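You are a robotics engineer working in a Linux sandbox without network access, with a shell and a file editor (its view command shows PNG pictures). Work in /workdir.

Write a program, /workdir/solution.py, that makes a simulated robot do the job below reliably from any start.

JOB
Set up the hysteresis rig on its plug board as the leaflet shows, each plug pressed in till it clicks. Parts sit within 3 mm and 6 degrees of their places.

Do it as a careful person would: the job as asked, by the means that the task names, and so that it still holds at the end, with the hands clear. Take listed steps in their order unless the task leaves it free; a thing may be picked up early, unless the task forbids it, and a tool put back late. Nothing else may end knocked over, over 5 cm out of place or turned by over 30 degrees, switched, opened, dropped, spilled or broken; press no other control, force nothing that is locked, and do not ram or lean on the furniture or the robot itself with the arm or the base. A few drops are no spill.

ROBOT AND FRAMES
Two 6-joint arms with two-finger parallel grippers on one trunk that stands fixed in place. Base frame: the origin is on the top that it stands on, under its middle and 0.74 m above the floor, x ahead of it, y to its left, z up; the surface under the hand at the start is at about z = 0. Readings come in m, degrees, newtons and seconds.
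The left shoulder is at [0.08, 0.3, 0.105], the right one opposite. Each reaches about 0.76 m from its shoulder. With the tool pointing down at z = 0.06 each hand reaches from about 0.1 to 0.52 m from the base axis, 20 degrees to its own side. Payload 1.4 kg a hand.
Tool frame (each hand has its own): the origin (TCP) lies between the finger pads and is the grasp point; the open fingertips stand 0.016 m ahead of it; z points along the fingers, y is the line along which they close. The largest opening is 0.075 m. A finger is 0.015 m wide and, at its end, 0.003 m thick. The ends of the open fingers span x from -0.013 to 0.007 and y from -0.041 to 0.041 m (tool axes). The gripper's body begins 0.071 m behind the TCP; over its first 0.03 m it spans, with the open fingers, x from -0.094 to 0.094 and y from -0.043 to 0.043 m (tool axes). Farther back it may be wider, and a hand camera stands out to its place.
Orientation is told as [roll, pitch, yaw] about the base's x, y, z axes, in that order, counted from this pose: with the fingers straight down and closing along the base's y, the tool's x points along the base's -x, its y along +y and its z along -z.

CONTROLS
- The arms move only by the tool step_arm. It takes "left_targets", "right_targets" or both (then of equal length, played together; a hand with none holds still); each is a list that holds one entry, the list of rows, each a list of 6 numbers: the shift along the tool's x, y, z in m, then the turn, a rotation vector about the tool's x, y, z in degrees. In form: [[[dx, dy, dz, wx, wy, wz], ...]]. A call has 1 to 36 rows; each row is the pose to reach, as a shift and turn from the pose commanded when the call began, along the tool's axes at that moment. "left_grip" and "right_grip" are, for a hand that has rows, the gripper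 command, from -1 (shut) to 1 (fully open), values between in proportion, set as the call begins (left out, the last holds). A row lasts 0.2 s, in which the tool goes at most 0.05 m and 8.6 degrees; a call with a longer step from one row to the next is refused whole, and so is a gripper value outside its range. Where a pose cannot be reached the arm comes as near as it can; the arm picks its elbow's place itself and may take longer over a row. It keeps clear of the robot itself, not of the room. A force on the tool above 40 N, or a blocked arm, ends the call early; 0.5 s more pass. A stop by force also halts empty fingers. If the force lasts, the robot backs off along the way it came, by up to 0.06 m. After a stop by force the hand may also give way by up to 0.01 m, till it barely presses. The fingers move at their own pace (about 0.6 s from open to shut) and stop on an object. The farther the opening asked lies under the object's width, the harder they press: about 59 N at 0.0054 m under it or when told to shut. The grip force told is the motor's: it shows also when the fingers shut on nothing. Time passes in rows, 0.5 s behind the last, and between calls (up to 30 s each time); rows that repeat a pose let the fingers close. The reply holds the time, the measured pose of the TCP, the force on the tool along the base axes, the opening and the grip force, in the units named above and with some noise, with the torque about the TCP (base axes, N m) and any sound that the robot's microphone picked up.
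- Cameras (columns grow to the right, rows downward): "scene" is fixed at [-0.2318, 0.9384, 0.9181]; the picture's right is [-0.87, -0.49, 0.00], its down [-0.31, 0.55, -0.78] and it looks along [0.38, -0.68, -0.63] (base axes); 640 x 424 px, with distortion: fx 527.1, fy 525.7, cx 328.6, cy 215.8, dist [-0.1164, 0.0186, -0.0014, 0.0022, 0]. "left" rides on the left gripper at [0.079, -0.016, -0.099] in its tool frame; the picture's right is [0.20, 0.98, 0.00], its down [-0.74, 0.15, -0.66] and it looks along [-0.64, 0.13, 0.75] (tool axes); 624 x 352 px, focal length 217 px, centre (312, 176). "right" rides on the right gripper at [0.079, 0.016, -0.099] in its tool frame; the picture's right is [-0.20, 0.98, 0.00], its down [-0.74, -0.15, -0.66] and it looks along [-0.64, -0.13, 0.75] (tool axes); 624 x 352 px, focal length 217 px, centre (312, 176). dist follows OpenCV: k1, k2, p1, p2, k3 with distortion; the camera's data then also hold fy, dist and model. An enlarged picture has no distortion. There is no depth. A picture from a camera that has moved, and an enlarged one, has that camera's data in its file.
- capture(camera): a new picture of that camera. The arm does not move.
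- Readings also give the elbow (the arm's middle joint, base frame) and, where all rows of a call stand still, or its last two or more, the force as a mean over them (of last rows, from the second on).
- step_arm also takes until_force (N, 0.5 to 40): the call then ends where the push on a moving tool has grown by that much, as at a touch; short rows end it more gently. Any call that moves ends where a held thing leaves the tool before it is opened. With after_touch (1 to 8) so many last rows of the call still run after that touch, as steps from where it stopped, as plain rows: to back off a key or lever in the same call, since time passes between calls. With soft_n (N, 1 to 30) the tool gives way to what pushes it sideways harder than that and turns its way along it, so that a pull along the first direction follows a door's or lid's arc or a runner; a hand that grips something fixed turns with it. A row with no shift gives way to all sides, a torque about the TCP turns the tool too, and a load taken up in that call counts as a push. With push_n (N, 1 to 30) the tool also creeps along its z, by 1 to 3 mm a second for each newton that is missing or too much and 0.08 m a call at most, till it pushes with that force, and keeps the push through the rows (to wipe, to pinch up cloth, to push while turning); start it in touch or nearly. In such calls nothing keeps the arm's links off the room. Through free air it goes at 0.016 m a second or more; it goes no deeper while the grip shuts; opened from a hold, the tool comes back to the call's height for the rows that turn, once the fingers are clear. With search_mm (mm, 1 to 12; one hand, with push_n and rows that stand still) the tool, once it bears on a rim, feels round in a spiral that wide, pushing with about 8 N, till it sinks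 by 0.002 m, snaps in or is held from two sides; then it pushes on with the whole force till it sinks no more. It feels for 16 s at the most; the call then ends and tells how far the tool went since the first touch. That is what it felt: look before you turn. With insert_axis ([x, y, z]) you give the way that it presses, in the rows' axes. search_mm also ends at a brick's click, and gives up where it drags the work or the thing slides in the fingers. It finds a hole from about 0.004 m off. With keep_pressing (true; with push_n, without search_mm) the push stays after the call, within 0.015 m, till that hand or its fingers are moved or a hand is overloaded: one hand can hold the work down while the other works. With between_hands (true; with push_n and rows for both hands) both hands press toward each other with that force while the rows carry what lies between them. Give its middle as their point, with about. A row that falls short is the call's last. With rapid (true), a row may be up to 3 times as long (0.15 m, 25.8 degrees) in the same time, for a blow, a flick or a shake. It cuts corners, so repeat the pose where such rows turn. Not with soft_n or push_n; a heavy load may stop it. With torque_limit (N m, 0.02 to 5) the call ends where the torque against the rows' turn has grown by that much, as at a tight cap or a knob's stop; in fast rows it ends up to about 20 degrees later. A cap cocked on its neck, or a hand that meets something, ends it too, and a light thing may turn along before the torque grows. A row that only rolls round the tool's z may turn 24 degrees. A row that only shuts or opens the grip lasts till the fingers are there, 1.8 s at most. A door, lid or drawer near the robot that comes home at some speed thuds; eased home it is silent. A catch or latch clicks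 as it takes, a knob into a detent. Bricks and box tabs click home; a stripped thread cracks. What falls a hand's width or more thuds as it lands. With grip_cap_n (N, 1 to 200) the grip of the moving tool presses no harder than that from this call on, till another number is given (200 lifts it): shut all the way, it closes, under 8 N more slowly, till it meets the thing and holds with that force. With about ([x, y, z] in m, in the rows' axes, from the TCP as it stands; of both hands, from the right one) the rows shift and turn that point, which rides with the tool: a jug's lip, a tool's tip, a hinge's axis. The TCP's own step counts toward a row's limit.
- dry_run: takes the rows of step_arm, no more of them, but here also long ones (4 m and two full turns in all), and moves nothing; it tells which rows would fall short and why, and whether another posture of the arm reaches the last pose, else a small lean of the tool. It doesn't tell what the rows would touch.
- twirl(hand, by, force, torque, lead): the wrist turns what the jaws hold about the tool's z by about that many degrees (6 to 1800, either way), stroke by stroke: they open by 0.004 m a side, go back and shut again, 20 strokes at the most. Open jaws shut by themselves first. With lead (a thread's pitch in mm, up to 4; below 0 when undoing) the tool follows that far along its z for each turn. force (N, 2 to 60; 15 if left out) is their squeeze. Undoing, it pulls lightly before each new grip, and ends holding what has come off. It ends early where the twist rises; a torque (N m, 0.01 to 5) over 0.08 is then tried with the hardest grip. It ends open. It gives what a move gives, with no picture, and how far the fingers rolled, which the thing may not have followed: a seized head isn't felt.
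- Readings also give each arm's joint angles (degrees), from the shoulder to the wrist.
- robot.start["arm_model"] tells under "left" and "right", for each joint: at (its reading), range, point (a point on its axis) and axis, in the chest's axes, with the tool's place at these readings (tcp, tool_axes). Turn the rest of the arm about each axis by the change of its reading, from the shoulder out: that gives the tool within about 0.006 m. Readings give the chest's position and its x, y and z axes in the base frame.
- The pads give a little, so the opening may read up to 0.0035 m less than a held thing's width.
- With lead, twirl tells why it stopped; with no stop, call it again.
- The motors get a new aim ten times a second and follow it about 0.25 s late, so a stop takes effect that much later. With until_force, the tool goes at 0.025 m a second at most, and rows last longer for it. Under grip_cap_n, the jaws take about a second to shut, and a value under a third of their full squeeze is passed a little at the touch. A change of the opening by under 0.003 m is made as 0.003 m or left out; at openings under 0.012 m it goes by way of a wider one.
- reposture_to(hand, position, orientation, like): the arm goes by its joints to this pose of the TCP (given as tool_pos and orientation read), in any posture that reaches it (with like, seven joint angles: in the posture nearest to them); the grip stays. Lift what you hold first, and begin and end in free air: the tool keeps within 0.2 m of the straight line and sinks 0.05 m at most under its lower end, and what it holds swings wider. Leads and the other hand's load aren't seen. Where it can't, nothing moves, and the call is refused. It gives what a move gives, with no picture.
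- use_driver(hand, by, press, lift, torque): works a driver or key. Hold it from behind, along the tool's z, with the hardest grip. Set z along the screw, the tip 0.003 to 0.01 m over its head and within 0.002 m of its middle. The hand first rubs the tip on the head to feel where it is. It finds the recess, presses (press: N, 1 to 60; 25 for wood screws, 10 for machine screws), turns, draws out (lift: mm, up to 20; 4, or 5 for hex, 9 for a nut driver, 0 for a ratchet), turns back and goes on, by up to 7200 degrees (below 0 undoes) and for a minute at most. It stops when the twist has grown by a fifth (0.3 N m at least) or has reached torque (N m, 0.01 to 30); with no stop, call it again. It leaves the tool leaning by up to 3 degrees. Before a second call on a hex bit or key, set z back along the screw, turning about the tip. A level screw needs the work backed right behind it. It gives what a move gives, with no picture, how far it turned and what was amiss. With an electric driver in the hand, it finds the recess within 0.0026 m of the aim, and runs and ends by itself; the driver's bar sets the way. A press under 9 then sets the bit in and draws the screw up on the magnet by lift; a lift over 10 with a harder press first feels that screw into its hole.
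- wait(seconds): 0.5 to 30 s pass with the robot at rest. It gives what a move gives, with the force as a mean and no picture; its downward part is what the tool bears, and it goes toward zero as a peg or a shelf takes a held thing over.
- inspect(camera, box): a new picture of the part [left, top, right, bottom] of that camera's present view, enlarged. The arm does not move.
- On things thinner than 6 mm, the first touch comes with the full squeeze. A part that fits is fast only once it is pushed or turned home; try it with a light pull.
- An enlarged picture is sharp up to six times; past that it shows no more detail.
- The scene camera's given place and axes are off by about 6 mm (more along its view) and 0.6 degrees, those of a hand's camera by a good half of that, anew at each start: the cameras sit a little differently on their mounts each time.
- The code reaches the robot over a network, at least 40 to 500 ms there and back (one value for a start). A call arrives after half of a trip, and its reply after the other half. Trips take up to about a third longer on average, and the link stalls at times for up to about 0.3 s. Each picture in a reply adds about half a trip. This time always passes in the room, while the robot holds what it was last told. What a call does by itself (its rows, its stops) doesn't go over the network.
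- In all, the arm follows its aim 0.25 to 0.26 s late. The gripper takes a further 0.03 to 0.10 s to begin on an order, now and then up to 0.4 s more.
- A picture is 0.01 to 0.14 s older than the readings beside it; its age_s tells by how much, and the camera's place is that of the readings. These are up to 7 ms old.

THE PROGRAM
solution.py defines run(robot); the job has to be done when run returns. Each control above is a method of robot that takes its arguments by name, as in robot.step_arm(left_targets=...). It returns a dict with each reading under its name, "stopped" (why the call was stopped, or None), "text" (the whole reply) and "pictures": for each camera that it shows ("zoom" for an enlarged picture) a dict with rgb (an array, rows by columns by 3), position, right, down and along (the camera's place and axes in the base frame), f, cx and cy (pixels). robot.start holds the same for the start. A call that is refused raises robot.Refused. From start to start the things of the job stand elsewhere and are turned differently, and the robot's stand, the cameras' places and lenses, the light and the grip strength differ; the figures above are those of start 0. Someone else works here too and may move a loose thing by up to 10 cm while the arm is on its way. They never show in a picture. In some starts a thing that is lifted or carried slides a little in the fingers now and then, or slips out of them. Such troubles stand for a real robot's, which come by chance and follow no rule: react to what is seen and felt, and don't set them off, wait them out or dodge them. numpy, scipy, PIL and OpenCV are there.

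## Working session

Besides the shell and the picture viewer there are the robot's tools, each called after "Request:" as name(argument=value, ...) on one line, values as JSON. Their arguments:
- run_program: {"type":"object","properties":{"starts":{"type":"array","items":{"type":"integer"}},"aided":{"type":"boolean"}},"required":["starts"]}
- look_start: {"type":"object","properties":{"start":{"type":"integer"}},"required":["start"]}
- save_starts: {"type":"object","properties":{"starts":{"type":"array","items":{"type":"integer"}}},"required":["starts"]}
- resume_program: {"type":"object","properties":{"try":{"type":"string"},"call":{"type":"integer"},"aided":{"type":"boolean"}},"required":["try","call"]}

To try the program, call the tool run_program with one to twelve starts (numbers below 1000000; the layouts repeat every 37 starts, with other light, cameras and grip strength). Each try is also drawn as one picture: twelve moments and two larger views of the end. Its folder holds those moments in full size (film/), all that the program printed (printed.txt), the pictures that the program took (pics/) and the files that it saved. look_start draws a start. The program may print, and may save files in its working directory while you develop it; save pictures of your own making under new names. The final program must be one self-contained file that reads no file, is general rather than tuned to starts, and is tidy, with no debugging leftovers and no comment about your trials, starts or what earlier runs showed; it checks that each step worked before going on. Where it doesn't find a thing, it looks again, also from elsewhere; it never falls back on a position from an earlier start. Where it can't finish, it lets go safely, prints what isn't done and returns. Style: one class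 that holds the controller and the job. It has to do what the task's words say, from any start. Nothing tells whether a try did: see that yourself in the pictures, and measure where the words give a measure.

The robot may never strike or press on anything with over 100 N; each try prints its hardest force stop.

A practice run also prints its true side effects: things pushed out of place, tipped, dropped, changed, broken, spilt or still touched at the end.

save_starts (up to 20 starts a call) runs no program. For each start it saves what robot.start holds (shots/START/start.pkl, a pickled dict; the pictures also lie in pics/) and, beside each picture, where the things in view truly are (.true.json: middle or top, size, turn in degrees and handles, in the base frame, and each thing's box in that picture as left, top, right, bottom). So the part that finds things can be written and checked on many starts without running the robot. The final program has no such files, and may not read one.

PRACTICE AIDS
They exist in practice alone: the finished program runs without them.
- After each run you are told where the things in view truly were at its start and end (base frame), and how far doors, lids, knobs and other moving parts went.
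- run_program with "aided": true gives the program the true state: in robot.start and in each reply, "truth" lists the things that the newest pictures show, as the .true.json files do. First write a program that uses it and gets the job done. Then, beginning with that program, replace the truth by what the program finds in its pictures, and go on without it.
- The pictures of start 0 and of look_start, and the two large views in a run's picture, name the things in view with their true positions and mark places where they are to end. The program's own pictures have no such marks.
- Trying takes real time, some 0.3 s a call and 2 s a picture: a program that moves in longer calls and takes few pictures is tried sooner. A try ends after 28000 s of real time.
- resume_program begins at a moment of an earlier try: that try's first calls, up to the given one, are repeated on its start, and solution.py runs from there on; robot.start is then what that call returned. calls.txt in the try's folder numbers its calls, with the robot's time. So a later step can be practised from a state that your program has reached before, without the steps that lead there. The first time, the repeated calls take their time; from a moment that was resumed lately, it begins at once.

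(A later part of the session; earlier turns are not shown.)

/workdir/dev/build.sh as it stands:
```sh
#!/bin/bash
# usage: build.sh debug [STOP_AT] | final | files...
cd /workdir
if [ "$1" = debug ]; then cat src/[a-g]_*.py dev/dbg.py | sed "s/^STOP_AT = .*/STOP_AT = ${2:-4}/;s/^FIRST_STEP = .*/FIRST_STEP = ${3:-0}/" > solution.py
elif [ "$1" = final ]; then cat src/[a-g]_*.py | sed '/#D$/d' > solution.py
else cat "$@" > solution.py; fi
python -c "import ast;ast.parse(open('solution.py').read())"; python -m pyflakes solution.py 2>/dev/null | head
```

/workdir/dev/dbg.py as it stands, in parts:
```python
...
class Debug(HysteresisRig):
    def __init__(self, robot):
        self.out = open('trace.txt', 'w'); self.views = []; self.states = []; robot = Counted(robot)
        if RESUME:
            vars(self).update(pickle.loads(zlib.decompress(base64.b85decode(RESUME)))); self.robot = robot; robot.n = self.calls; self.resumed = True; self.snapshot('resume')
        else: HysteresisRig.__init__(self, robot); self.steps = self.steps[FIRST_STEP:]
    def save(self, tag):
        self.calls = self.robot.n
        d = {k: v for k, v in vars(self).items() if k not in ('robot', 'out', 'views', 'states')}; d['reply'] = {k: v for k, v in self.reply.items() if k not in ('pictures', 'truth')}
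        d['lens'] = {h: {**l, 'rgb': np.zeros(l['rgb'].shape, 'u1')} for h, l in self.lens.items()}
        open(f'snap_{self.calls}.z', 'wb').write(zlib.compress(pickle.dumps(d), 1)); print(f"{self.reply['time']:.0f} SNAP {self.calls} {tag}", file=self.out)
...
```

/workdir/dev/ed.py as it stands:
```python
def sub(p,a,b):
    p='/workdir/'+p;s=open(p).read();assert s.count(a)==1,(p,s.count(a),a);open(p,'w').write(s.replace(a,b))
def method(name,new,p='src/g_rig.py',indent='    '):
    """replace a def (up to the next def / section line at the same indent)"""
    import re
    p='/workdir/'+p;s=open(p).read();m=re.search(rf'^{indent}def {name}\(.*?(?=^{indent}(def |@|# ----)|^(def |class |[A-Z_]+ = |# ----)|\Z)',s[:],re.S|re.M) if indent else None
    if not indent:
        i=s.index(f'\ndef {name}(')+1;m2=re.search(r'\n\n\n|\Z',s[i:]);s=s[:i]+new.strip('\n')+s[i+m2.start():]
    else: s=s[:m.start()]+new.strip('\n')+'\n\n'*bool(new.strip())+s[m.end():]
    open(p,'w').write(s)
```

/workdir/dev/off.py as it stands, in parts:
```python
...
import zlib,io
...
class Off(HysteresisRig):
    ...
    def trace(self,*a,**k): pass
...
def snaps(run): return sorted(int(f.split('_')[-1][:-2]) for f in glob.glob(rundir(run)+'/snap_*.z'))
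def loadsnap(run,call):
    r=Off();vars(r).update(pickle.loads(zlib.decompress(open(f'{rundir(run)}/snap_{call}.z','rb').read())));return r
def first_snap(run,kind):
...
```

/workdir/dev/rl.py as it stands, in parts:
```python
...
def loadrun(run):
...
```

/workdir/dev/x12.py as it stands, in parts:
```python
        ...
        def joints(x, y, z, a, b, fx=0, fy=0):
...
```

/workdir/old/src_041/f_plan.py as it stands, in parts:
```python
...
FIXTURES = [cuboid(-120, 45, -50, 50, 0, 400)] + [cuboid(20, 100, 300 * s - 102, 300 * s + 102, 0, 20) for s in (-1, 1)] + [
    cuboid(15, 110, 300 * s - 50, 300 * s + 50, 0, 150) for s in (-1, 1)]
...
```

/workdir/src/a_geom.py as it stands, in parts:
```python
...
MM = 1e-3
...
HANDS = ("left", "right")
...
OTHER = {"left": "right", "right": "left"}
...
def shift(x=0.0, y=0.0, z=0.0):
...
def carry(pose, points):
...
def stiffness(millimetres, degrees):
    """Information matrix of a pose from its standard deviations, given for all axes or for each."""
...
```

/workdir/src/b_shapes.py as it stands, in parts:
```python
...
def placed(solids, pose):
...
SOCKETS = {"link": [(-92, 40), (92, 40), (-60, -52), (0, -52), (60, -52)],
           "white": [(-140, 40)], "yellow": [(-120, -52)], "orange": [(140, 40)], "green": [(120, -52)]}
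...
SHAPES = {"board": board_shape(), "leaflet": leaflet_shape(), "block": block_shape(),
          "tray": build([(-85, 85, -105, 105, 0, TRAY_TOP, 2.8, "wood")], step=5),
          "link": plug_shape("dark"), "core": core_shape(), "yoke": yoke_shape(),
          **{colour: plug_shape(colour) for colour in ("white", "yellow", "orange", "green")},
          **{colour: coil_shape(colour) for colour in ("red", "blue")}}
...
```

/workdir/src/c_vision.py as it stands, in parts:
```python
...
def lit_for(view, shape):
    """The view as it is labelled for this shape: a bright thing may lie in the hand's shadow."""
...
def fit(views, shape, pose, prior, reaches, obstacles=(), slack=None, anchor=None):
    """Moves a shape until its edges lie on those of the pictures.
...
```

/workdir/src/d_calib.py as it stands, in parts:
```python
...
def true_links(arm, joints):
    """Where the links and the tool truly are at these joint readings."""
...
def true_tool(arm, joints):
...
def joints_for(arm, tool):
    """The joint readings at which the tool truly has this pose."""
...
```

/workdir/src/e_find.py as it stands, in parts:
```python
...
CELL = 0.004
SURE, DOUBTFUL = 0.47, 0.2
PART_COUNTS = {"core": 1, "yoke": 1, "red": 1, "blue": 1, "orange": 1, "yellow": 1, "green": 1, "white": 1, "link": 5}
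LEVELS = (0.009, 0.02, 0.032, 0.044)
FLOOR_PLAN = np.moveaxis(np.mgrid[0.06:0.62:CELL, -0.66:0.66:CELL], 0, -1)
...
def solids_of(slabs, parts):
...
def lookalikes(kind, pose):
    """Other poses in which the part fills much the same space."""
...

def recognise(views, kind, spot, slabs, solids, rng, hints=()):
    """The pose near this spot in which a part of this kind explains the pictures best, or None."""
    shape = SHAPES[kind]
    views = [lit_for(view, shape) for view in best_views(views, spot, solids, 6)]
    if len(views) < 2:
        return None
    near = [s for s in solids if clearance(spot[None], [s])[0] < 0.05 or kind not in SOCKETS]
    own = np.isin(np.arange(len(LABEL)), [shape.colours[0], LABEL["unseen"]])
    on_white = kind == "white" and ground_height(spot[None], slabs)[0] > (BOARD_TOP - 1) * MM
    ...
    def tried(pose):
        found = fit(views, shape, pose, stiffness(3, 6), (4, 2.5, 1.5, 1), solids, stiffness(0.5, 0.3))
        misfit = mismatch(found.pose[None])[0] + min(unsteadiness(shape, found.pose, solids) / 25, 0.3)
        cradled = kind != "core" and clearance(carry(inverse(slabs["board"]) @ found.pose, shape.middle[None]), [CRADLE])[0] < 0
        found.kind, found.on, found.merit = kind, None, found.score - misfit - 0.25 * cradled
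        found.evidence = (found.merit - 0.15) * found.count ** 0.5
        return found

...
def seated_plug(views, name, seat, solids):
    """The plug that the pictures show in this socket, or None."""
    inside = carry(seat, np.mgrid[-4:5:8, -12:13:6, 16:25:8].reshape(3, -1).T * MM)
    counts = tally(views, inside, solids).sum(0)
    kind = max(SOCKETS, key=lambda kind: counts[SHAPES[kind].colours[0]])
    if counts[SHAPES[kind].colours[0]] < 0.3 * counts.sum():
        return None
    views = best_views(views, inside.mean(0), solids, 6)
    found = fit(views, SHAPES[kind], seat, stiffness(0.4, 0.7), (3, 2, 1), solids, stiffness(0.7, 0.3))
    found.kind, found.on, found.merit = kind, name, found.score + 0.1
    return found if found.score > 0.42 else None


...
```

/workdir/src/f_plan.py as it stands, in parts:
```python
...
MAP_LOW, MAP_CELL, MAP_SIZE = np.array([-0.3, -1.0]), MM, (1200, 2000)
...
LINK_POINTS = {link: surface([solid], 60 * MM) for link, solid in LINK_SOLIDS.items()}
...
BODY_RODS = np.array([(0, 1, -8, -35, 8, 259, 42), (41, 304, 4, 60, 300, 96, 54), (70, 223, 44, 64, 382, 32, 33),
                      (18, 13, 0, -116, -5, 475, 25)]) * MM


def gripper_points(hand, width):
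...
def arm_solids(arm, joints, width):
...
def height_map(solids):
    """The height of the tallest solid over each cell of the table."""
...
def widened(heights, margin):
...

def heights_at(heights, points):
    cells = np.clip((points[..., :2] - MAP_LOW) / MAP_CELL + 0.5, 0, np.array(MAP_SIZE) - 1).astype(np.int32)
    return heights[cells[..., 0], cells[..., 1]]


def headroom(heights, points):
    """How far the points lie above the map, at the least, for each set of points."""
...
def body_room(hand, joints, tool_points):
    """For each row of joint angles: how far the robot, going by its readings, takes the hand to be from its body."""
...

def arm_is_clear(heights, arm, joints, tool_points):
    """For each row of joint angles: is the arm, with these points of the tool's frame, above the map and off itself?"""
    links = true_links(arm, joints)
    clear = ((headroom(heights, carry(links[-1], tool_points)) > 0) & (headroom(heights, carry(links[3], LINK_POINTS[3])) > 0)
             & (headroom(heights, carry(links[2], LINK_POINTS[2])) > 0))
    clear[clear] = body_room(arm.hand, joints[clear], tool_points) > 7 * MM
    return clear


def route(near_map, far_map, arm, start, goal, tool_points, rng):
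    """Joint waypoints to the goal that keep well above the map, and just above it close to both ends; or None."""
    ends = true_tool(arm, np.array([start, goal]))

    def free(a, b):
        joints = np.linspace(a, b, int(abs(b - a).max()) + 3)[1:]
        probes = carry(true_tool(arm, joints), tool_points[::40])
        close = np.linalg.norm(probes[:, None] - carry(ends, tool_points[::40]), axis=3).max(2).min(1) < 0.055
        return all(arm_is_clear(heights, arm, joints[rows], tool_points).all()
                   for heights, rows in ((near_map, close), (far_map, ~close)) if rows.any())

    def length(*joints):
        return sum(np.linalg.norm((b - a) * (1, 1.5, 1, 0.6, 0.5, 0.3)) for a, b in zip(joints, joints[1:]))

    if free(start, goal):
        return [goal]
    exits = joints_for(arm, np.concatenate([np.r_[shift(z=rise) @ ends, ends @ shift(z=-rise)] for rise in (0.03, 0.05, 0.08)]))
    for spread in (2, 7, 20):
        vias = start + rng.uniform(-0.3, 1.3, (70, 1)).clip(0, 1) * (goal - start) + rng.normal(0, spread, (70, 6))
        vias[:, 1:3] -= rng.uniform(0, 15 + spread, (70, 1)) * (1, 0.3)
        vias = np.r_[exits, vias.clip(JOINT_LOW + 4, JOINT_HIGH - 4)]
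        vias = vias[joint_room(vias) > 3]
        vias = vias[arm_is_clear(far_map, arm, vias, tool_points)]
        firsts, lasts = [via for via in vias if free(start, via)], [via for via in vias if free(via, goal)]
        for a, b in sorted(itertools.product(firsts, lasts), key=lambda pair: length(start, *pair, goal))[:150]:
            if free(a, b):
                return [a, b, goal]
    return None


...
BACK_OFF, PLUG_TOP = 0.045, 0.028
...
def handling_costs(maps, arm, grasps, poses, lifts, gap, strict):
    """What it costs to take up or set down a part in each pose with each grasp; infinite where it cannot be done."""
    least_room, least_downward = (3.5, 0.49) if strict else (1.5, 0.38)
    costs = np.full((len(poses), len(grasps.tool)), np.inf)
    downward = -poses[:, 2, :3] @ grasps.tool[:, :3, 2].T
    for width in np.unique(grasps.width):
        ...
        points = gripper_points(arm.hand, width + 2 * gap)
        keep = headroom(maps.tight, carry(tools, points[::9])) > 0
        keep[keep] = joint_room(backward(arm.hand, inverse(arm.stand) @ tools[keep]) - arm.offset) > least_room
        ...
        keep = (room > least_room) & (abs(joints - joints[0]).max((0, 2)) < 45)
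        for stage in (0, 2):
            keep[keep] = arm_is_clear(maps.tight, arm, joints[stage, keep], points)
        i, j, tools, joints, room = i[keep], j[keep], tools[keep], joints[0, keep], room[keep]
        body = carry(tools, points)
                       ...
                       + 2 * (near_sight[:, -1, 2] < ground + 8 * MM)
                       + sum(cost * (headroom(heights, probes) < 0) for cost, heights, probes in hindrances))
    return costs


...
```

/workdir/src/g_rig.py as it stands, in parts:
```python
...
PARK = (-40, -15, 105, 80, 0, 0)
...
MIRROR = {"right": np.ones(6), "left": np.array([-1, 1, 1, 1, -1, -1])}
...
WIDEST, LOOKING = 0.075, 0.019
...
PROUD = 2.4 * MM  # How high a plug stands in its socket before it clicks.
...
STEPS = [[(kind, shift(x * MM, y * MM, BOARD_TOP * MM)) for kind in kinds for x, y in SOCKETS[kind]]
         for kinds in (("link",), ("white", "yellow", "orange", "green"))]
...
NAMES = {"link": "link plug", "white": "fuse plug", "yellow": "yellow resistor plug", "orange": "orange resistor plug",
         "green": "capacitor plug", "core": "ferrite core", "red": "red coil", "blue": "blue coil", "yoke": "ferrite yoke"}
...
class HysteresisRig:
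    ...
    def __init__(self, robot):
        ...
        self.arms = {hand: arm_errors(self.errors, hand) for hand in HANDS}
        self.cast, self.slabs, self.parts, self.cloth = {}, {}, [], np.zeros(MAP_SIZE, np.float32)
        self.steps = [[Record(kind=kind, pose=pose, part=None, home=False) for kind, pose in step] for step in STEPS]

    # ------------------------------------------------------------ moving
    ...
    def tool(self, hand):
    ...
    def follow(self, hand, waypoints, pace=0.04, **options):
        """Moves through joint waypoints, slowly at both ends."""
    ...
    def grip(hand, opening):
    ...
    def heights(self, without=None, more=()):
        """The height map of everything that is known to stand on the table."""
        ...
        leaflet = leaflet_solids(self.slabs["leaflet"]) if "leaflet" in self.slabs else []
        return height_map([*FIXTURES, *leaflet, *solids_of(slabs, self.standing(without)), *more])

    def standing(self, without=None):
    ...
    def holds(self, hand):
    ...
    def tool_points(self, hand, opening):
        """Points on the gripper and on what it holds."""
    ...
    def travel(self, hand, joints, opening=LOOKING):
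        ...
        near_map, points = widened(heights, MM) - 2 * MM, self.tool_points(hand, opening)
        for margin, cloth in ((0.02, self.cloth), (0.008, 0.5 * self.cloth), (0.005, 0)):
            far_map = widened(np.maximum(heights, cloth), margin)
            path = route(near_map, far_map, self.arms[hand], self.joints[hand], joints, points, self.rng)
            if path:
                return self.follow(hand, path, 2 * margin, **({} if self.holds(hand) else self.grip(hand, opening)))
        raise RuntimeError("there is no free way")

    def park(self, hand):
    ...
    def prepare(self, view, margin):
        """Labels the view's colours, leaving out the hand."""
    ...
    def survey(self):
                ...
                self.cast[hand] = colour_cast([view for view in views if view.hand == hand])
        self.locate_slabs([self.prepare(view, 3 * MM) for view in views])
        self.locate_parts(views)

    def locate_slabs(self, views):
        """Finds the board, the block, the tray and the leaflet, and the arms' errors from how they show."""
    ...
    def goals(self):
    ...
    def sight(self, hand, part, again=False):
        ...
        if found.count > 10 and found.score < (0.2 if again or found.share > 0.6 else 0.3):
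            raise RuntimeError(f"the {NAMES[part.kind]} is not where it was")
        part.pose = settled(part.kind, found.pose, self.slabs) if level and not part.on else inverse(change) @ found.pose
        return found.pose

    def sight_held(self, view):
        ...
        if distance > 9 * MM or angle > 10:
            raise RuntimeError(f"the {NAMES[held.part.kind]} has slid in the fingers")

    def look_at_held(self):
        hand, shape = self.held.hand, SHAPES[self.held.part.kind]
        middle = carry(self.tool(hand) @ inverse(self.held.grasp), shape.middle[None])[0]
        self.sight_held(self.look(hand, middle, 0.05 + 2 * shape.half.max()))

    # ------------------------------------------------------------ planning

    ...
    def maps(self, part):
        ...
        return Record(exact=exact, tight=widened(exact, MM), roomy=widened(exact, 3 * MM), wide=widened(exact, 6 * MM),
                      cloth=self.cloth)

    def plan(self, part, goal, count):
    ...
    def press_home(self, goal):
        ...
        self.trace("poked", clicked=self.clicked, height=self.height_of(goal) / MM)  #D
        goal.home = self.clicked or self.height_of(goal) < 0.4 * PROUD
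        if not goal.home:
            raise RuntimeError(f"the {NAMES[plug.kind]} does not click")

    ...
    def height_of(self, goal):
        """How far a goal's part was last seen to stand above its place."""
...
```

```bash
cd /workdir; export OMP_NUM_THREADS=1; cat > /tmp/a.py <<'EOF'
exec(open('/workdir/dev/off.py').read())
def why(r,h,q,opening):
    arm=r.arms[h];o=OTHER[h];pts=r.tool_points(h,opening);L=true_links(arm,q[None])
    for tag,H in (('things',r.heights()),('other',height_map(arm_solids(r.arms[o],PARK*MIRROR[o],LOOKING)))):
      for mg in (.001,.005):
        H2=widened(H,mg)-2*MM
        for name,P in (('tool',carry(L[-1],pts)[0]),('l3',carry(L[3],LINK_POINTS[3])[0]),('l2',carry(L[2],LINK_POINTS[2])[0])):
            m=P[:,2]<heights_at(H2,P)
            if m.any(): print(tag,mg,name,(P[m]*1000).round()[:3].tolist(),heights_at(H2,P)[m][:3])
    print('q',q,'body',body_room(h,q[None],pts))
for run,call in (('047_start68',76),('047_start95',322),('042_start58',None)):
    L=loadrun(run);i=next(i for i,s in enumerate(L['states']) if s['tag']=='TROUBLE' and (call or 1))
    if not call:
        os.system(f'grep -B3 -A1 "no free way" /workdir/runs/{run}/trace.txt | cut -c1-200');continue
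    r=loadsnap(run,call);h,T=r.shunned[-1];print(run,h,T[:3,3])
    why(r,h,joints_for(r.arms[h],T@shift(z=-BACK_OFF)),.04);why(r,h,r.joints[h],.04)
EOF
python /tmp/a.py
```

```text
511 placed white on=board goal=True clicked=True miss=[ 0. -0.  0.  0.  0. -0.]
511 SNAP 327 transfer
511 pick yellow hand=left cost=13.8 tool=[ 105 -168   22] z[ 0.1 -0.1 -1. ] x[-0.7  0.7 -0.1] width=0.036 gap=0.0045 on=None
511 TROUBLE there is no free way 
511 SNAP 327 survey
047_start68 left [ 0.28 -0.19  0.04]
other 0.001 l3 [[115.0, -294.0, 183.0]] [0.4]
other 0.005 l3 [[111.0, -284.0, 277.0], [115.0, -294.0, 183.0]] [0.4 0.4]
q [ -80.94   54.65   42.59   76.74  -30.63 -102.3 ] body [0.18]
q [ 39.89 -14.81 104.95  79.96   0.25   0.31] body [0.07]
047_start95 left [ 0.1  -0.17  0.02]
things 0.005 l2 [[50.0, 34.0, 327.0]] [0.4]
other 0.001 l3 [[87.0, -273.0, 311.0], [90.0, -283.0, 216.0]] [0.4 0.5]
other 0.005 l3 [[87.0, -273.0, 311.0], [90.0, -283.0, 216.0]] [0.51 0.51]
q [-80.95  51.11  41.72  81.66  -3.44  36.46] body [0.09]
q [-14.71   3.63 106.51  75.02 -14.85 103.03] body [0.17]
```

```bash
cd /workdir; export OMP_NUM_THREADS=1; cp -r src old/src_047; cat > /tmp/e1.py <<'EOF'
exec(open('/workdir/dev/ed.py').read())
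F,G,E='src/f_plan.py','src/g_rig.py','src/e_find.py'
# escape from a buried start
sub(F,'''def heights_at(heights, points):''','''def vacated(heights, points, radius):
    """The map with a shaft cut round each of these points, known to be free, that lies buried in it."""
    heights = heights.copy()
    for point in points[points[:, 2] < heights_at(heights, points)]:
        low, high = (((point[:2] + way * radius - MAP_LOW) / MAP_CELL).round().astype(int) for way in (-1, 1))
        shaft = heights[low[0]:high[0], low[1]:high[1]]
        shaft[:] = np.minimum(shaft, point[2] - 2 * MM)
    return heights


def heights_at(heights, points):''')
sub(F,'''def arm_is_clear(heights, arm, joints, tool_points):
    """For each row of joint angles: is the arm, with these points of the tool's frame, above the map and off itself?"""
    links = true_links(arm, joints)
    clear = ((headroom(heights, carry(links[-1], tool_points)) > 0) & (headroom(heights, carry(links[3], LINK_POINTS[3])) > 0)
             & (headroom(heights, carry(links[2], LINK_POINTS[2])) > 0))
    clear[clear] = body_room(arm.hand, joints[clear], tool_points) > 7 * MM
    return clear
''','''def arm_points(arm, joints, tool_points):
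    """Where these points of the tool's frame are, and points on the wrist and the forearm."""
    links = true_links(arm, joints)
    return np.concatenate([carry(links[-1], tool_points)] + [carry(links[link], LINK_POINTS[link]) for link in (2, 3)], -2)


def arm_is_clear(heights, arm, joints, tool_points, least_room=BODY_ROOM):
    """For each row of joint angles: is the arm above the map and off itself?"""
    clear = headroom(heights, arm_points(arm, joints, tool_points)) > 0
    clear[clear] = body_room(arm.hand, joints[clear], tool_points) > least_room
    return clear
''')
sub(F,'''                      (18, 13, 0, -116, -5, 475, 25)]) * MM
''','''                      (18, 13, 0, -116, -5, 475, 25)]) * MM
BODY_ROOM = 7 * MM
''')
sub(F,'''    ends = true_tool(arm, np.array([start, goal]))
''','''    ends = true_tool(arm, np.array([start, goal]))
    near_room = min(BODY_ROOM, body_room(arm.hand, np.array([start, goal]), tool_points).min() - 2 * MM)
''')
sub(F,'''        return all(arm_is_clear(heights, arm, joints[rows], tool_points).all()
                   for heights, rows in ((near_map, close), (far_map, ~close)) if rows.any())
''','''        return all(arm_is_clear(heights, arm, joints[rows], tool_points, room).all()
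                   for heights, room, rows in ((near_map, near_room, close), (far_map, BODY_ROOM, ~close)) if rows.any())
''')
sub(F,'''        for stage in (0, 2):
            keep[keep] = arm_is_clear(maps.tight, arm, joints[stage, keep], points)
''','''        for stage in joints:
            keep[keep] = arm_is_clear(heights, arm, stage[keep], points)
''')
sub(F,'''    costs = np.full((len(poses), len(grasps.tool)), np.inf)
''','''    costs, heights = np.full((len(poses), len(grasps.tool)), np.inf), np.maximum(maps.tight, maps.parked[OTHER[arm.hand]])
''')
sub(F,'''        keep = headroom(maps.tight, carry(tools, points[::9])) > 0''','''        keep = headroom(heights, carry(tools, points[::9])) > 0''')
sub(F,'''sum(cost * (headroom(heights, probes) < 0) for cost, heights, probes in hindrances))''','''sum(cost * (headroom(things, probes) < 0) for cost, things, probes in hindrances))''')
sub(G,'''        for margin, cloth in ((0.02, self.cloth), (0.008, 0.5 * self.cloth), (0.005, 0)):
            far_map = widened(np.maximum(heights, cloth), margin)
            path = route(near_map, far_map, self.arms[hand], self.joints[hand], joints, points, self.rng)
            if path:
                return self.follow(hand, path, 2 * margin, **({} if self.holds(hand) else self.grip(hand, opening)))
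''','''        here = arm_points(self.arms[hand], self.joints[hand], points)
        for margin, cloth, shaft in ((0.02, 1, 0), (0.008, 0.5, 0), (0.005, 0, 0), (0.005, 0, 0.008), (0.003, 0, 0.025)):
            far_map = widened(np.maximum(heights, cloth * self.cloth), margin)
            maps = (vacated(each, here, shaft) for each in (near_map, far_map))
            path = route(*maps, self.arms[hand], self.joints[hand], joints, points, self.rng)
            if path:
                return self.follow(hand, path, 2 * margin, **({} if self.holds(hand) else self.grip(hand, opening)))
''')
sub(G,'''        return height_map([*FIXTURES, *leaflet, *solids_of(slabs, self.standing(without)), *more])''',
'''        fixtures = placed(FIXTURES, self.arms["left"].stand)
        return height_map([*fixtures, *leaflet, *solids_of(slabs, self.standing(without)), *more])''')
sub(G,'''                      cloth=self.cloth)
''','''                      cloth=self.cloth, parked=self.parked)
''')
sub(G,'''        self.locate_slabs([self.prepare(view, 3 * MM) for view in views])
''','''        self.locate_slabs([self.prepare(view, 3 * MM) for view in views])
        self.parked = {hand: widened(height_map(arm_solids(arm, PARK * MIRROR[hand], LOOKING)), 8 * MM)
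                       for hand, arm in self.arms.items()}
''')
sub(G,'''        self.cast, self.slabs, self.parts, self.cloth = {}, {}, [], np.zeros(MAP_SIZE, np.float32)
        self.steps = [[Record(kind=kind, pose=pose, part=None, home=False) for kind, pose in step] for step in STEPS]
''','''        self.cast, self.slabs, self.parts, self.parked, self.cloth = {}, {}, [], {}, np.zeros(MAP_SIZE, np.float32)
        self.steps = [[Record(kind=kind, pose=pose, part=None, home=False, pokes=0) for kind, pose in step] for step in STEPS]
''')
# end for end
sub(E,'''def recognise(views,''','''def weigh_ends(view, plug, pose, obstacles):
    """Adds to a plug's credit how much better it explains the view in this pose than turned end for end."""
    if plug.kind in SOCKETS and plug.credit < CERTAIN:
        shape = SHAPES[plug.kind]
        fits = [fit([lit_for(view, shape)], shape, trial, stiffness(0.3, 0.5), (1.5, 1), obstacles)
                for trial in (pose, lookalikes(plug.kind, pose)[0])]
        own, other = (found.score * (found.count + 5) - 0.3 * found.count for found in fits)
        plug.credit += np.clip(own - other, -4.5, 4.5)


def recognise(views,''')
sub(E,'''SURE, DOUBTFUL = 0.47, 0.2
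''','''SURE, DOUBTFUL = 0.47, 0.2
CERTAIN = 10  # The credit that settles at which end of a plug its pins are.
''')
sub(E,'''        found.kind, found.on, found.merit = kind, None, found.score - misfit - 0.25 * cradled
''','''        found.kind, found.on, found.merit, found.credit = kind, None, found.score - misfit - 0.25 * cradled, 0
''')
sub(E,'''    found.kind, found.on, found.merit = kind, name, found.score + 0.1
''','''    found.kind, found.on, found.merit, found.credit = kind, name, found.score + 0.1, CERTAIN
''')
sub(G,'''            raise RuntimeError(f"the {NAMES[part.kind]} is not where it was")
''','''            raise RuntimeError(f"the {NAMES[part.kind]} is not where it was")
        weigh_ends(view, part, found.pose, obstacles)
''')
sub(G,'''            raise RuntimeError(f"the {NAMES[held.part.kind]} has slid in the fingers")
''','''            raise RuntimeError(f"the {NAMES[held.part.kind]} has slid in the fingers")
        weigh_ends(view, held.part, found.pose, [])
        self.trace(" credit", value=held.part.credit)  #D
        if held.part.credit < -CERTAIN:
            flip = lookalikes(held.part.kind, np.eye(4))[0]
            held.grasp, held.planned, held.part.credit = flip @ held.grasp, flip @ held.planned, CERTAIN / 2
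            raise RuntimeError(f"the {NAMES[held.part.kind]} has its pins at the other end")
''')
sub(G,'''        goal.home = self.clicked or self.height_of(goal) < 0.4 * PROUD
''','''        # A plug that stands low and stays silent under two pressings has clicked before, unheard.
        goal.pokes += 1
        goal.home = self.clicked or (goal.pokes > 1 and abs(self.height_of(goal)) < 0.6 * PROUD)
''')
EOF
python /tmp/e1.py; bash dev/build.sh debug 0; awk 'length>130{print FILENAME": "FNR}' src/*.py | grep -v XXX | while read l; do f=${l%%:*}; n=${l##* }; sed -n "${n}p" $f | grep -v '#D$'; done; cat dev/resume.sh; cat dev/t21.py
```

```text
#!/bin/bash
# resume.sh RUN CALL [STOP_AT] [experiment file]: builds a debug solution that starts from that snapshot
cd /workdir; bash dev/build.sh debug ${3:-2}
python - <<P
import base64
s=open('solution.py').read().replace('RESUME = None','RESUME = '+repr(base64.b85encode(open('runs/$1/snap_$2.z','rb').read())))
open('solution.py','w').write(s+'\n'+(open('$4').read() if '$4' else ''))
print(len(s))
P
exec(open('/workdir/dev/off.py').read())
# drop a part at random and see whether there is a plan
kind=sys.argv[1];rng=np.random.default_rng(int(sys.argv[2]));runs=['035_start0','035_start1','035_start3','037_start9','037_start10','037_start13','037_start15','037_start18','037_start8','034_start2','034_start6']
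for it in range(int(sys.argv[3])):
    run=runs[it%len(runs)];c=first_snap(run,kind)
    if c is None: continue
    r=loadsnap(run,c);r.shunned=[];r.stations={};part=next(p for p in r.loose_parts() if p.kind==kind);goal=next(g for g in r.goals() if g.kind==kind and not g.part)
    a,b=middle_of(part),(r.slabs['board']@goal.pose)[:3,3];h=r.heights(part);sh=SHAPES[kind]
    while True:
        up=rng.choice([1,2,3,4,5] if kind in SOCKETS else [0,1,4,5] if kind in('core','yoke') else [0,2,3,4,5])
        pose=turn(2,rng.uniform(0,360))@UPRIGHTS[up]@shift(*-sh.middle);pose[:2,3]+=(a+rng.random()*(b-a))[:2]+rng.normal(0,.03,2)
        pts=carry(pose,sh.skin);cells=((pts[:,:2]-MAP_LOW)/MM).astype(int);g=np.maximum(h,r.cloth)[cells[:,0],cells[:,1]]
        if np.ptp(g)<1e-4 and g[0]<.027: pose[2,3]+=g[0]-pts[:,2].min();break
    part.pose,part.on=pose,None;t=time.time();near=clearance(carry(pose,sh.skin)[carry(pose,sh.skin)[:,2]>g[0]+.006],solids_of({},r.standing(part))).min()
    try: p=r.best_plan([goal]);res=f'{p.cost:.1f} {p.hand[0]}' if p else 'NONE'
    except RuntimeError as e: res='NONE'
    print(run[-7:],kind,'up',up,(middle_of(part)*1000).round().astype(int),f'near {min(near,.03)*1000:.0f}',res,f'{time.time()-t:.0f}s',flush=True)
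```

```bash
cd /workdir; export OMP_NUM_THREADS=1; cat > /tmp/e1.py <<'EOF'
exec(open('/workdir/dev/ed.py').read())
UP='''def upgrade(r):
    for p in r.parts: vars(p).setdefault('credit', CERTAIN if p.on else 0)
    for g in r.goals(): vars(g).setdefault('pokes', 0)
    r.parked = {h: widened(height_map(arm_solids(a, PARK * MIRROR[h], LOOKING)), 8 * MM) for h, a in r.arms.items()}
    return r
'''
sub('dev/dbg.py','RESUME = None\n',UP+'RESUME = None\n')
sub('dev/dbg.py',"self.resumed = True; ","self.resumed = True; upgrade(self); ")
sub('dev/dbg.py',"'out', 'views', 'states')}","'out', 'views', 'states', 'parked')}")
sub('dev/off.py','def loadsnap(',UP+'def loadsnap(')
sub('dev/off.py',"read())));return r","read())));return upgrade(r)")
EOF
python /tmp/e1.py; cat > dev/z2.py <<'EOF'
exec(open('/workdir/dev/off.py').read())
# can the arm always get back to its park from where a transfer left it, with the map shifted?
rng=np.random.default_rng(int(sys.argv[1]));fails=0;n=0
Off.follow=lambda self,hand,path,*a,**k: self.paths.append(path)
for run in sys.argv[2:]:
    for c in snaps(run)[1:]:
        r=loadsnap(run,c);r.paths=[]
        if not r.slabs: continue
        for h in HANDS:
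            if abs(r.joints[h]-PARK*MIRROR[h]).max()<4: continue
            for k in range(2):
                old=r.arms[h].offset.copy();r.arms[h].offset=old+rng.normal(0,1.0,6)*k
                t=time.time();n+=1
                try: r.park(h)
                except RuntimeError as e: fails+=1;print(run,c,h,k,r.joints[h].round(),r.tool(h)[:3,3],e,round(time.time()-t),flush=True)
                r.arms[h].offset=old
print(n,fails)
EOF
(timeout 550 python dev/z2.py 1 047_start{71,64,63,95} & timeout 550 python dev/z2.py 2 047_start{88,54,68,72}; wait)
```

```text
296 0
246 0
```

```bash
cd /workdir; export OMP_NUM_THREADS=1; cat > /tmp/a.py <<'EOF'
exec(open('/workdir/dev/off.py').read())
rng=np.random.default_rng(0)
Off.follow=lambda self,hand,path,pace,**k: print(' ok',pace/2,len(path),end='')
r=loadsnap('047_start71',241);h='right';old=r.arms[h].offset.copy()
for k in range(12):
    r.arms[h].offset=old+rng.normal(0,2.0,6);t=time.time()
    P=arm_points(r.arms[h],r.joints[h],r.tool_points(h,LOOKING));print((P[:,2]<heights_at(r.heights(),P)).sum(),end='')
    try: r.park(h)
    except RuntimeError as e: print(e,end='')
    print('',round(time.time()-t))
EOF
python /tmp/a.py; bash dev/resume.sh 047_start66 206 4
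```

```text
2 ok 0.005 1 4
11 ok 0.003 1 7
0 ok 0.02 1 0
5 ok 0.005 3 5
9 ok 0.005 3 4
0 ok 0.02 1 0
0 ok 0.02 1 0
11 ok 0.003 1 4
11 ok 0.003 3 5
0 ok 0.02 3 1
1 ok 0.02 1 0
11 ok 0.003 3 5
336121
```

Request:
resume_program(try="047_start66", call=206)

```text
start 66: the program ran to its end; ended at 1637 s after 666 calls; force stops 0; side effects: none; picture: runs/048_start66/film.png
truly, at the start (base frame, m): plug board middle [0.375, -0.05, 0.019], turned -90.0 degrees; ferrite core middle [0.435, 0.318, 0.043], turned -84.0 degrees; red coil middle [0.272, 0.171, 0.028], turned 27.0 degrees; blue coil middle [0.359, 0.275, 0.028], turned 114.0 degrees; ferrite yoke middle [0.263, 0.299, 0.019], turned -40.0 degrees; fuse plug middle [0.208, -0.396, 0.009], turned -10.0 degrees; yellow resistor plug middle [0.289, -0.34, 0.027], turned -90.0 degrees; orange resistor plug middle [0.421, -0.288, 0.027], turned -90.0 degrees; capacitor plug middle [0.355, -0.288, 0.027], turned -90.0 degrees; link plug middle [0.289, -0.288, 0.027], turned -90.0 degrees; link plug middle [0.289, -0.392, 0.027], turned -90.0 degrees; link plug middle [0.328, -0.237, 0.013], turned -90.0 degrees; link plug middle [0.421, -0.34, 0.027], turned -90.0 degrees; link plug middle [0.41, -0.237, 0.013], turned 90.0 degrees; plug block middle [0.355, -0.34, 0.01], turned -90.0 degrees; coil board middle [0.361, 0.252, 0.004], turned -89.0 degrees
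truly, at the end (base frame, m): plug board middle [0.375, -0.05, 0.019], turned -90.0 degrees; ferrite core middle [0.414, -0.049, 0.061], turned -90.0 degrees; red coil middle [0.414, -0.015, 0.066], turned 0.0 degrees; blue coil middle [0.414, -0.083, 0.066], turned 0.0 degrees; ferrite yoke middle [0.414, -0.05, 0.103], turned -90.0 degrees; fuse plug middle [0.415, 0.09, 0.033], turned 90.0 degrees; yellow resistor plug middle [0.323, 0.07, 0.033], turned 90.0 degrees; orange resistor plug middle [0.415, -0.19, 0.033], turned 90.0 degrees; capacitor plug middle [0.322, -0.17, 0.034], turned -90.0 degrees; link plug middle [0.415, -0.142, 0.033], turned -90.0 degrees; link plug middle [0.415, 0.042, 0.034], turned -90.0 degrees; link plug middle [0.323, -0.05, 0.034], turned -90.0 degrees; link plug middle [0.323, 0.01, 0.033], turned -90.0 degrees; link plug middle [0.323, -0.11, 0.033], turned 90.0 degrees; blue t-shirt middle [0.287, 0.523, 0.044], its own corners (two of the hem, then the upper outer ends) [[0.193, 0.514, 0.003], [0.297, 0.541, 0.002], [0.206, 0.394, 0.012], [0.218, 0.582, 0.001]], the middle of its top edge [0.397, 0.49, 0.005], 12% lying open; plug block middle [0.353, -0.341, 0.01], turned -90.0 degrees
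Looking again: the link plug has its pins at the other end
Looking again: something is in the way of the link plug
Looking again: a part had to be put aside
The hysteresis rig is set up.
done 13 cpu 220
```

```bash
cd /workdir; bash dev/sum.sh 048 | head -14; grep -v "  pict" runs/048_start66/trace.txt | awk '/TROUBLE/{n++} n>=1 && n<=3' | grep -v "^[0-9]*   move [lr] [0-9][0-9] " | cut -c1-220 | tail -50
```

```text
== 048_start66

411 pick link r cost=9.87 on=None -> cost=8.52 on=None
458 TROUBLE the link plug has its pins at the other end 
460 SNAP 219 survey -> cost=8.48 on=None
588 TROUBLE something is in the way of the link plug 
591 SNAP 299 survey
725 TROUBLE a part had to be put aside 
725 SNAP 387 survey
823 pick link r cost=5.25 on=None -> cost=11.1 on=None
898 pick link r cost=7.24 on=None -> cost=3.21 on=board m m s p16+ placed
960 pick white r cost=10.4 on=None -> cost=7.4 on=None
1012 pick white l cost=4.9 on=None -> cost=1.29 on=board p16+ placed
1059 pick yellow r cost=2.37 on=block -> cost=1.04 on=board m m m p16+ placed
1574   move r 4 T [ 0.   0.4  1.  -0.  -0.2  0.1] F [ 0.8 -0.6  1.8] w33.5  
1574  fit 266  yoke 0.77 n100 c1.00 [ 0.6  0.3  0.3 -0.2  0.   0. ]
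1576   move r 1 T [ 0.1  0.3 -0.1  0.2 -0.1 -0.1] F [1.3 1.9 1.5] w19.8  
1578   move r 4  [ 1.1  0.4 -2.7 -0.2 -0.2 -0. ] F [ 0.9 -0.1 -3.6] w19.8  
1578  fit 267 held(0.06) yoke 0.62 n52 c1.00 [ 0.8 -0.6  0.5 -0.4 -0.4  0. ]
1578  credit value=0
1578 place yoke cost=1.55 on=board goal=True pose=[425 -56  96] z[0. 0. 1.] x[-0. -1.  0.] tool=[425 -57 117] z[ 0.   0.3 -1. ] x[0.  1.  0.3]
1578 SNAP 847 insert
1583  fit 268 held(0.02) yoke 0.72 n52 c1.00 [-0.2  0.1  0.1 -0.2  0.3  0.1]
1583  credit value=0
1583  fit 268  board 0.86 n144 c1.00 [-0.5  0.1  1.8  0.4 -0.1  0.1]
1583  fit 268  core 0.43 n6 c1.00 [ 0.6 -0.  -0.   0.   0.7 -0.6]
1586   move r 5 T [-3.  -1.4 -3.6 -0.3  0.9 -0.1] F [ 3.4  1.1 -1.1] w19.8  
1586  fit 269 held(0.01) yoke 0.70 n51 c1.00 [-0.2  0.   0.  -0.1  0.3  0.1]
1586  credit value=0
1586  fit 269  board 0.86 n143 c1.00 [ 0.1  0.6  1.7  0.4 -0.1  0.1]
1586  fit 269  core 0.42 n28 c1.00 [-0.1  0.8  0.1 -0.1 -0.1 -0.3]
1588   move r 5  [-2.4 -2.1 -2.4 -0.9  0.5 -0.1] F [-0.9  0.4 -1.4] w19.8  
1588  fit 270 held(0.01) yoke 0.68 n47 c1.00 [-0.2 -0.   0.  -0.1  0.3  0.2]
1588  credit value=0
1588  fit 270  board 0.86 n145 c1.00 [ 0.2 -0.4  1.6  0.4 -0.1 -0. ]
1588  fit 270  core 0.60 n30 c1.00 [ 0.2  0.3  0.  -0.   0.  -0. ]
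1591   move r 5  [-0.7 -2.  -1.5 -0.5  0.4 -0.1] F [0.3 0.3 0. ] w19.8  
1593   move r 3 T [-0.  -0.3  0.3 -0.4  0.2 -0.1] F [1.  0.4 5. ] w19.8  
1595   move r 5 T [ -1.7 -11.2  -5.9  -3.    0.7  -0.8] F [-5.1 -7.3 -0.5] w19.8  
1596   move r 4 T [-1.4 -8.7 -4.  -2.   0.2 -0.6] F [-1.9 -5.   0.2] w19.8  
1598   move r 6 T [-12.5  -1.7  -3.1  -0.3   2.6   1.3] F [-6.6 -1.2 -3.1] w19.8  
1601   move r 9 T [-8.7 -1.2 -0.8 -0.6  1.5  0.7] F [-7.1 -1.9 -3.2] w19.8  
1603   move r 5 T [ 1.2 -0.2 -0.6 -0.1 -0.2 -0. ] F [-2.2 -1.  -3.1] w19.8  
1603 feel height=0 lag=-0.57
1603 tipped signs=(1, -1) room=1.72 entered=True
1604   move r 2 T [ 0.5 -0.1  0.6 -0.1 -0.2 -0. ] F [3.  0.6 1.2] w19.8  
1606   move r 1 T [ 0.8 -0.1  0.7  0.   0.   0. ] F [-2.3 -0.8 -0.2] w33.8  
1608   move r 5  [ 1.8  0.6 -0.7  0.3 -0.2 -0.2] F [-1.6 -0.5 -1.5] w33.8  
1608  fit 271  board 0.89 n105 c1.00 [-0.5 -0.6  1.8  0.4 -0.2  0. ]
1608  fit 271  yoke 0.81 n113 c1.00 [-0.2  0.1  0.2  0.1  0.3 -0.3]
1608 placed yoke on=board goal=True clicked=False miss=[-0.1 -0.3  0.2 -0.3  0.1 -0.3]
1629 check link share=0.76 count=25
1629 check link share=0.904 count=52
1629 check link share=0.8 count=65
1629 check link share=0.983 count=60
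1629 check link share=0.955 count=44
1629 check white share=0.7 count=10
1629 check yellow share=0.636 count=66
1629 check orange share=0.711 count=38
1629 check green share=0.553 count=38
1629 check core share=1 count=4
1629 check red share=0.793 count=29
1629 check blue share=0.902 count=51
1629 check yoke share=0.895 count=57
```

```bash
cd /workdir; export OMP_NUM_THREADS=1; awk '($1>=425 && $1<=460) || ($1>=570 && $1<=592) || ($1>=690 && $1<=726)|| ($1>=823 && $1<=900)' runs/048_start66/trace.txt | grep -v "  pict\|check" | cut -c1-200 | head -80
```

```text
441   move r 27  [-0.3  1.3 -0.4  0.4  0.1 -0. ] F [-4.3  0.5 -0.2] w50.2  
441  fit 0  link 0.65 n44 c1.00 [0.5 1.  0.1 1.2 3.3 4.1]
444   move r 4  [ 0.2 -0.4  0.6 -0.  -0.  -0.4] F [-4.3  0.3 -0.3] w50.2  
444  fit 1  link 0.65 n39 c1.00 [-0.4  0.7 -0.4  0.2  0.4  1.3]
446   move r 2  [ 0.5  0.2  0.6 -0.2 -0.1 -0.2] F [-1.2 -0.2  0.7] w50.2  
448   move r 4 T [-1.3 -0.4  0.5 -0.2 -0.2  0.4] F [0.2 0.3 1.9] w50.2  
448  fit 2  link 0.56 n35 c0.91 [-0.2  0.4 -1.8 -0.6 -0.1  1.6]
450   move r 1 T [-1.3 -0.3  0.1 -0.2  0.   0.4] F [-2.7 -0.7  1.2] w35.9  
452   move r 4  [-0.8 -0.8 -1.5 -0.2  0.2  0.4] F [-0.2  0.2 -2. ] w35.9  
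452  fit 3 held(0.03) link 0.36 n83 c0.94 [-0.6  0.2  0.4 -0.2 -0.2  0.1]
452  credit value=-9.36
452 place link cost=8.52 on=None goal=False pose=[ 335 -150   35] z[ 0.2 -1.   0. ] x[ 0. -0. -1.] tool=[ 338 -158   45] z[ 0.  -0.2 -1. ] x[ 0.2 -1.   0.2]
458   move r 10  [-0.5  0.6  1.3  0.7  0.3  0.4] F [-0.1 -0.7 -0.7] w35.9  
458  fit 4 held(0.01) link 0.39 n81 c1.00 [-0.4 -0.1 -0.  -0.2 -0.2  0.3]
458  credit value=-13.9
458 TROUBLE the link plug has its pins at the other end 
460   move r 1 T [-0.4  0.4  0.8  0.5  0.2  0.3] F [-0.8 -0.1  0.6] w35.9  
460 SNAP 219 survey
584   move r 12  [-0.5  0.9  0.8  0.4  0.2  0.2] F [ 3.  -0.3 -0.2] w35.4  
584  fit 59 held(0.05) link 0.51 n56 c0.93 [ 0.6 -0.  -0.2  0.1  0.2  0.4]
584  credit value=9.5
586   move r 4  [-0.7  0.7  2.5  0.5  0.   0.2] F [ 1.3 -2.   4.1] w35.4  
588   move r 4 T [-0.5  3.   6.8  1.3  0.3  0.4] F [-1.3 -4.  14.6] w35.4  
588 TROUBLE something is in the way of the link plug 
589   move r 1 T [0.  3.5 6.7 1.4 0.2 0.4] F [-1.5 -4.3 13.6] w35.4  
591   move r 4  [-0.1  1.3 -0.3  0.3 -0.2  0.1] F [-1.3 -0.6 -2.5] w35.4  
591 SNAP 299 survey
707   move r 9  [-1.6  1.3  0.3  0.4  0.   0.2] F [-2.5 -2.  -0.8] w35.1  
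709   move r 2 T [-0.2  0.7  1.2  0.4 -0.1  0.1] F [-0.9  0.3  1.1] w35.1  
710   move r 2 T [-0.4  0.3  1.3  0.4  0.   0.1] F [0.3 0.  1.1] w35.1  
711   move r 2 T [-0.   0.3  0.8  0.4  0.   0. ] F [ 0.  -0.5  1.2] w35.1  
712   move r 2 T [-0.5  0.5  1.3  0.4 -0.1  0.1] F [-1.8 -0.5 -0.3] w35.1  
714   move r 2 T [-0.9  0.7  1.6  0.4 -0.1  0.2] F [-1.9  0.8  0.4] w35.1  
715   move r 2 T [-0.2  1.2  1.8  0.4 -0.1  0.2] F [-0.4 -0.5  1.2] w35.1  
716   move r 2 T [-0.7  1.4  1.9  0.4 -0.1  0.3] F [0.7 0.2 0.2] w35.1  
718   move r 2 T [-0.2  0.8  2.   0.4 -0.1  0.2] F [ 0.3 -1.3  0.6] w35.1  
719   move r 2 T [-0.1  0.5  2.2  0.4 -0.1  0.1] F [-0.1 -0.8  2.3] w35.1  
720   move r 2 T [-0.9  1.   2.2  0.4 -0.1  0.1] F [-0.9 -1.3  2.3] w35.1  
722   move r 2 T [-0.5  1.6  3.8  0.8  0.1  0.1] F [ 0.5 -1.   5.3] w35.1  
723   move r 1 T [-1.1  1.4  1.5  0.5  0.2  0.1] F [-1.2 -0.9  0.5] w50.2  
725   move r 5  [-0.7  1.3 -0.8 -0.3 -0.  -0.4] F [ 0.1  1.3 -0.7] w50.2  
725 TROUBLE a part had to be put aside 
725 SNAP 387 survey
823   move r 13  [-0.1 -0.5  1.7  0.4  0.3 -0.1] F [0.1 0.2 1.1] w19.2  
823 parts link^:0.81[425  35  40] link^:0.86[ 422 -149   40] link^:0.75[333   5  40] link^:0.48[332 -55  40] yellow^:0.88[ 292 -345   34] orange^:0.91[ 425 -296   34] green^:0.91[ 359 -294   34] link:
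823 SNAP 461 transfer
823 pick link hand=right cost=5.25 tool=[ 334 -128   44] z[-0.3  0.7 -0.7] x[ 0.3 -0.7 -0.7] width=0.036 gap=0.0045 on=None
851   move r 22  [ 0.6  0.2 -1.  -0.2 -0.   0.1] F [-3.1 -0.4 -1.6] w45.2  
851  fit 168  link 0.88 n69 c1.00 [ 0.8  1.7  1.3  0.1 -0.  -0.4]
853   move r 3  [ 0.5  0.2 -0.9  0.1 -0.4  0.3] F [ 6.2 -0.4 -0.3] w45.2  
853  fit 169  link 0.76 n52 c1.00 [ 0.9 -0.2  1.3 -0.  -0.1  0.5]
855   move r 2  [ 0.9  0.1  0.5  0.2 -0.3  0. ] F [-4.   0.4 -0.9] w45.2  
857   move r 4 T [ 0.7 -0.2  0.8  0.1 -0.3  0.2] F [1.9 0.7 0.5] w45.2  
857  fit 170  link 0.73 n53 c1.00 [ 0.6  0.   1.   0.  -0.  -0.4]
860   move r 1 T [ 0.2  0.9  0.9  0.1 -0.2  0.2] F [ 0.8 -0.6 -0.6] w35.1  
861   move r 4  [ 0.3  1.   0.4  0.2 -0.2  0.3] F [-0.1 -0.1 -2.1] w35.1  
861  fit 171 held(-0.00) link 0.77 n49 c1.00 [-0.2 -0.1  0.  -0.1  0.1 -0.1]
861  credit value=13.4
861 place link cost=11.1 on=None goal=False pose=[ 363 -130   35] z[-0.9 -0.4  0. ] x[-0. -0. -1.] tool=[ 344 -138   47] z[ 0.7  0.3 -0.7] x[-0.7 -0.3 -0.7]
889   move r 16  [-1.8  0.  -0.4 -0.4  0.3  0.4] F [2.5 1.3 0.5] w35.1  
889  fit 172 held(-0.00) link 0.66 n49 c1.00 [-0.2  0.1 -0.   0.3  0.1 -0.1]
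889  credit value=13.4
891   move r 4  [-0.3 -0.3  1.2 -0.1  0.2  0.2] F [-0.7 -0.1  0.7] w35.1  
893   move r 3 T [-0.4 -0.1  0.4  0.1  0.1  0.1] F [-0.3  0.7  1.7] w35.1  
894   move r 2 T [ 0.4  0.5  2.1  0.3 -0.2  0. ] F [0.9 1.1 3.5] w35.1  
895   move r 2 T [ 0.2  0.9  0.2  0.3 -0.2  0.1] F [-1.2 -1.8 -0.1] w35.1  
896   move r 1 T [ 0.2  1.2  0.7  0.4 -0.3 -0.1] F [1.6 1.  0.3] w50.2  
898   move r 5  [ 0.7  0.9 -0.8  0.1 -0.1  0.2] F [ 0.2 -1.6 -2.1] w50.2  
898 SNAP 479 transfer
898 pick link hand=right cost=7.24 tool=[ 339 -139   43] z[ 0.7  0.3 -0.6] x[-0.6 -0.2 -0.8] width=0.036 gap=0.0045 on=None
```

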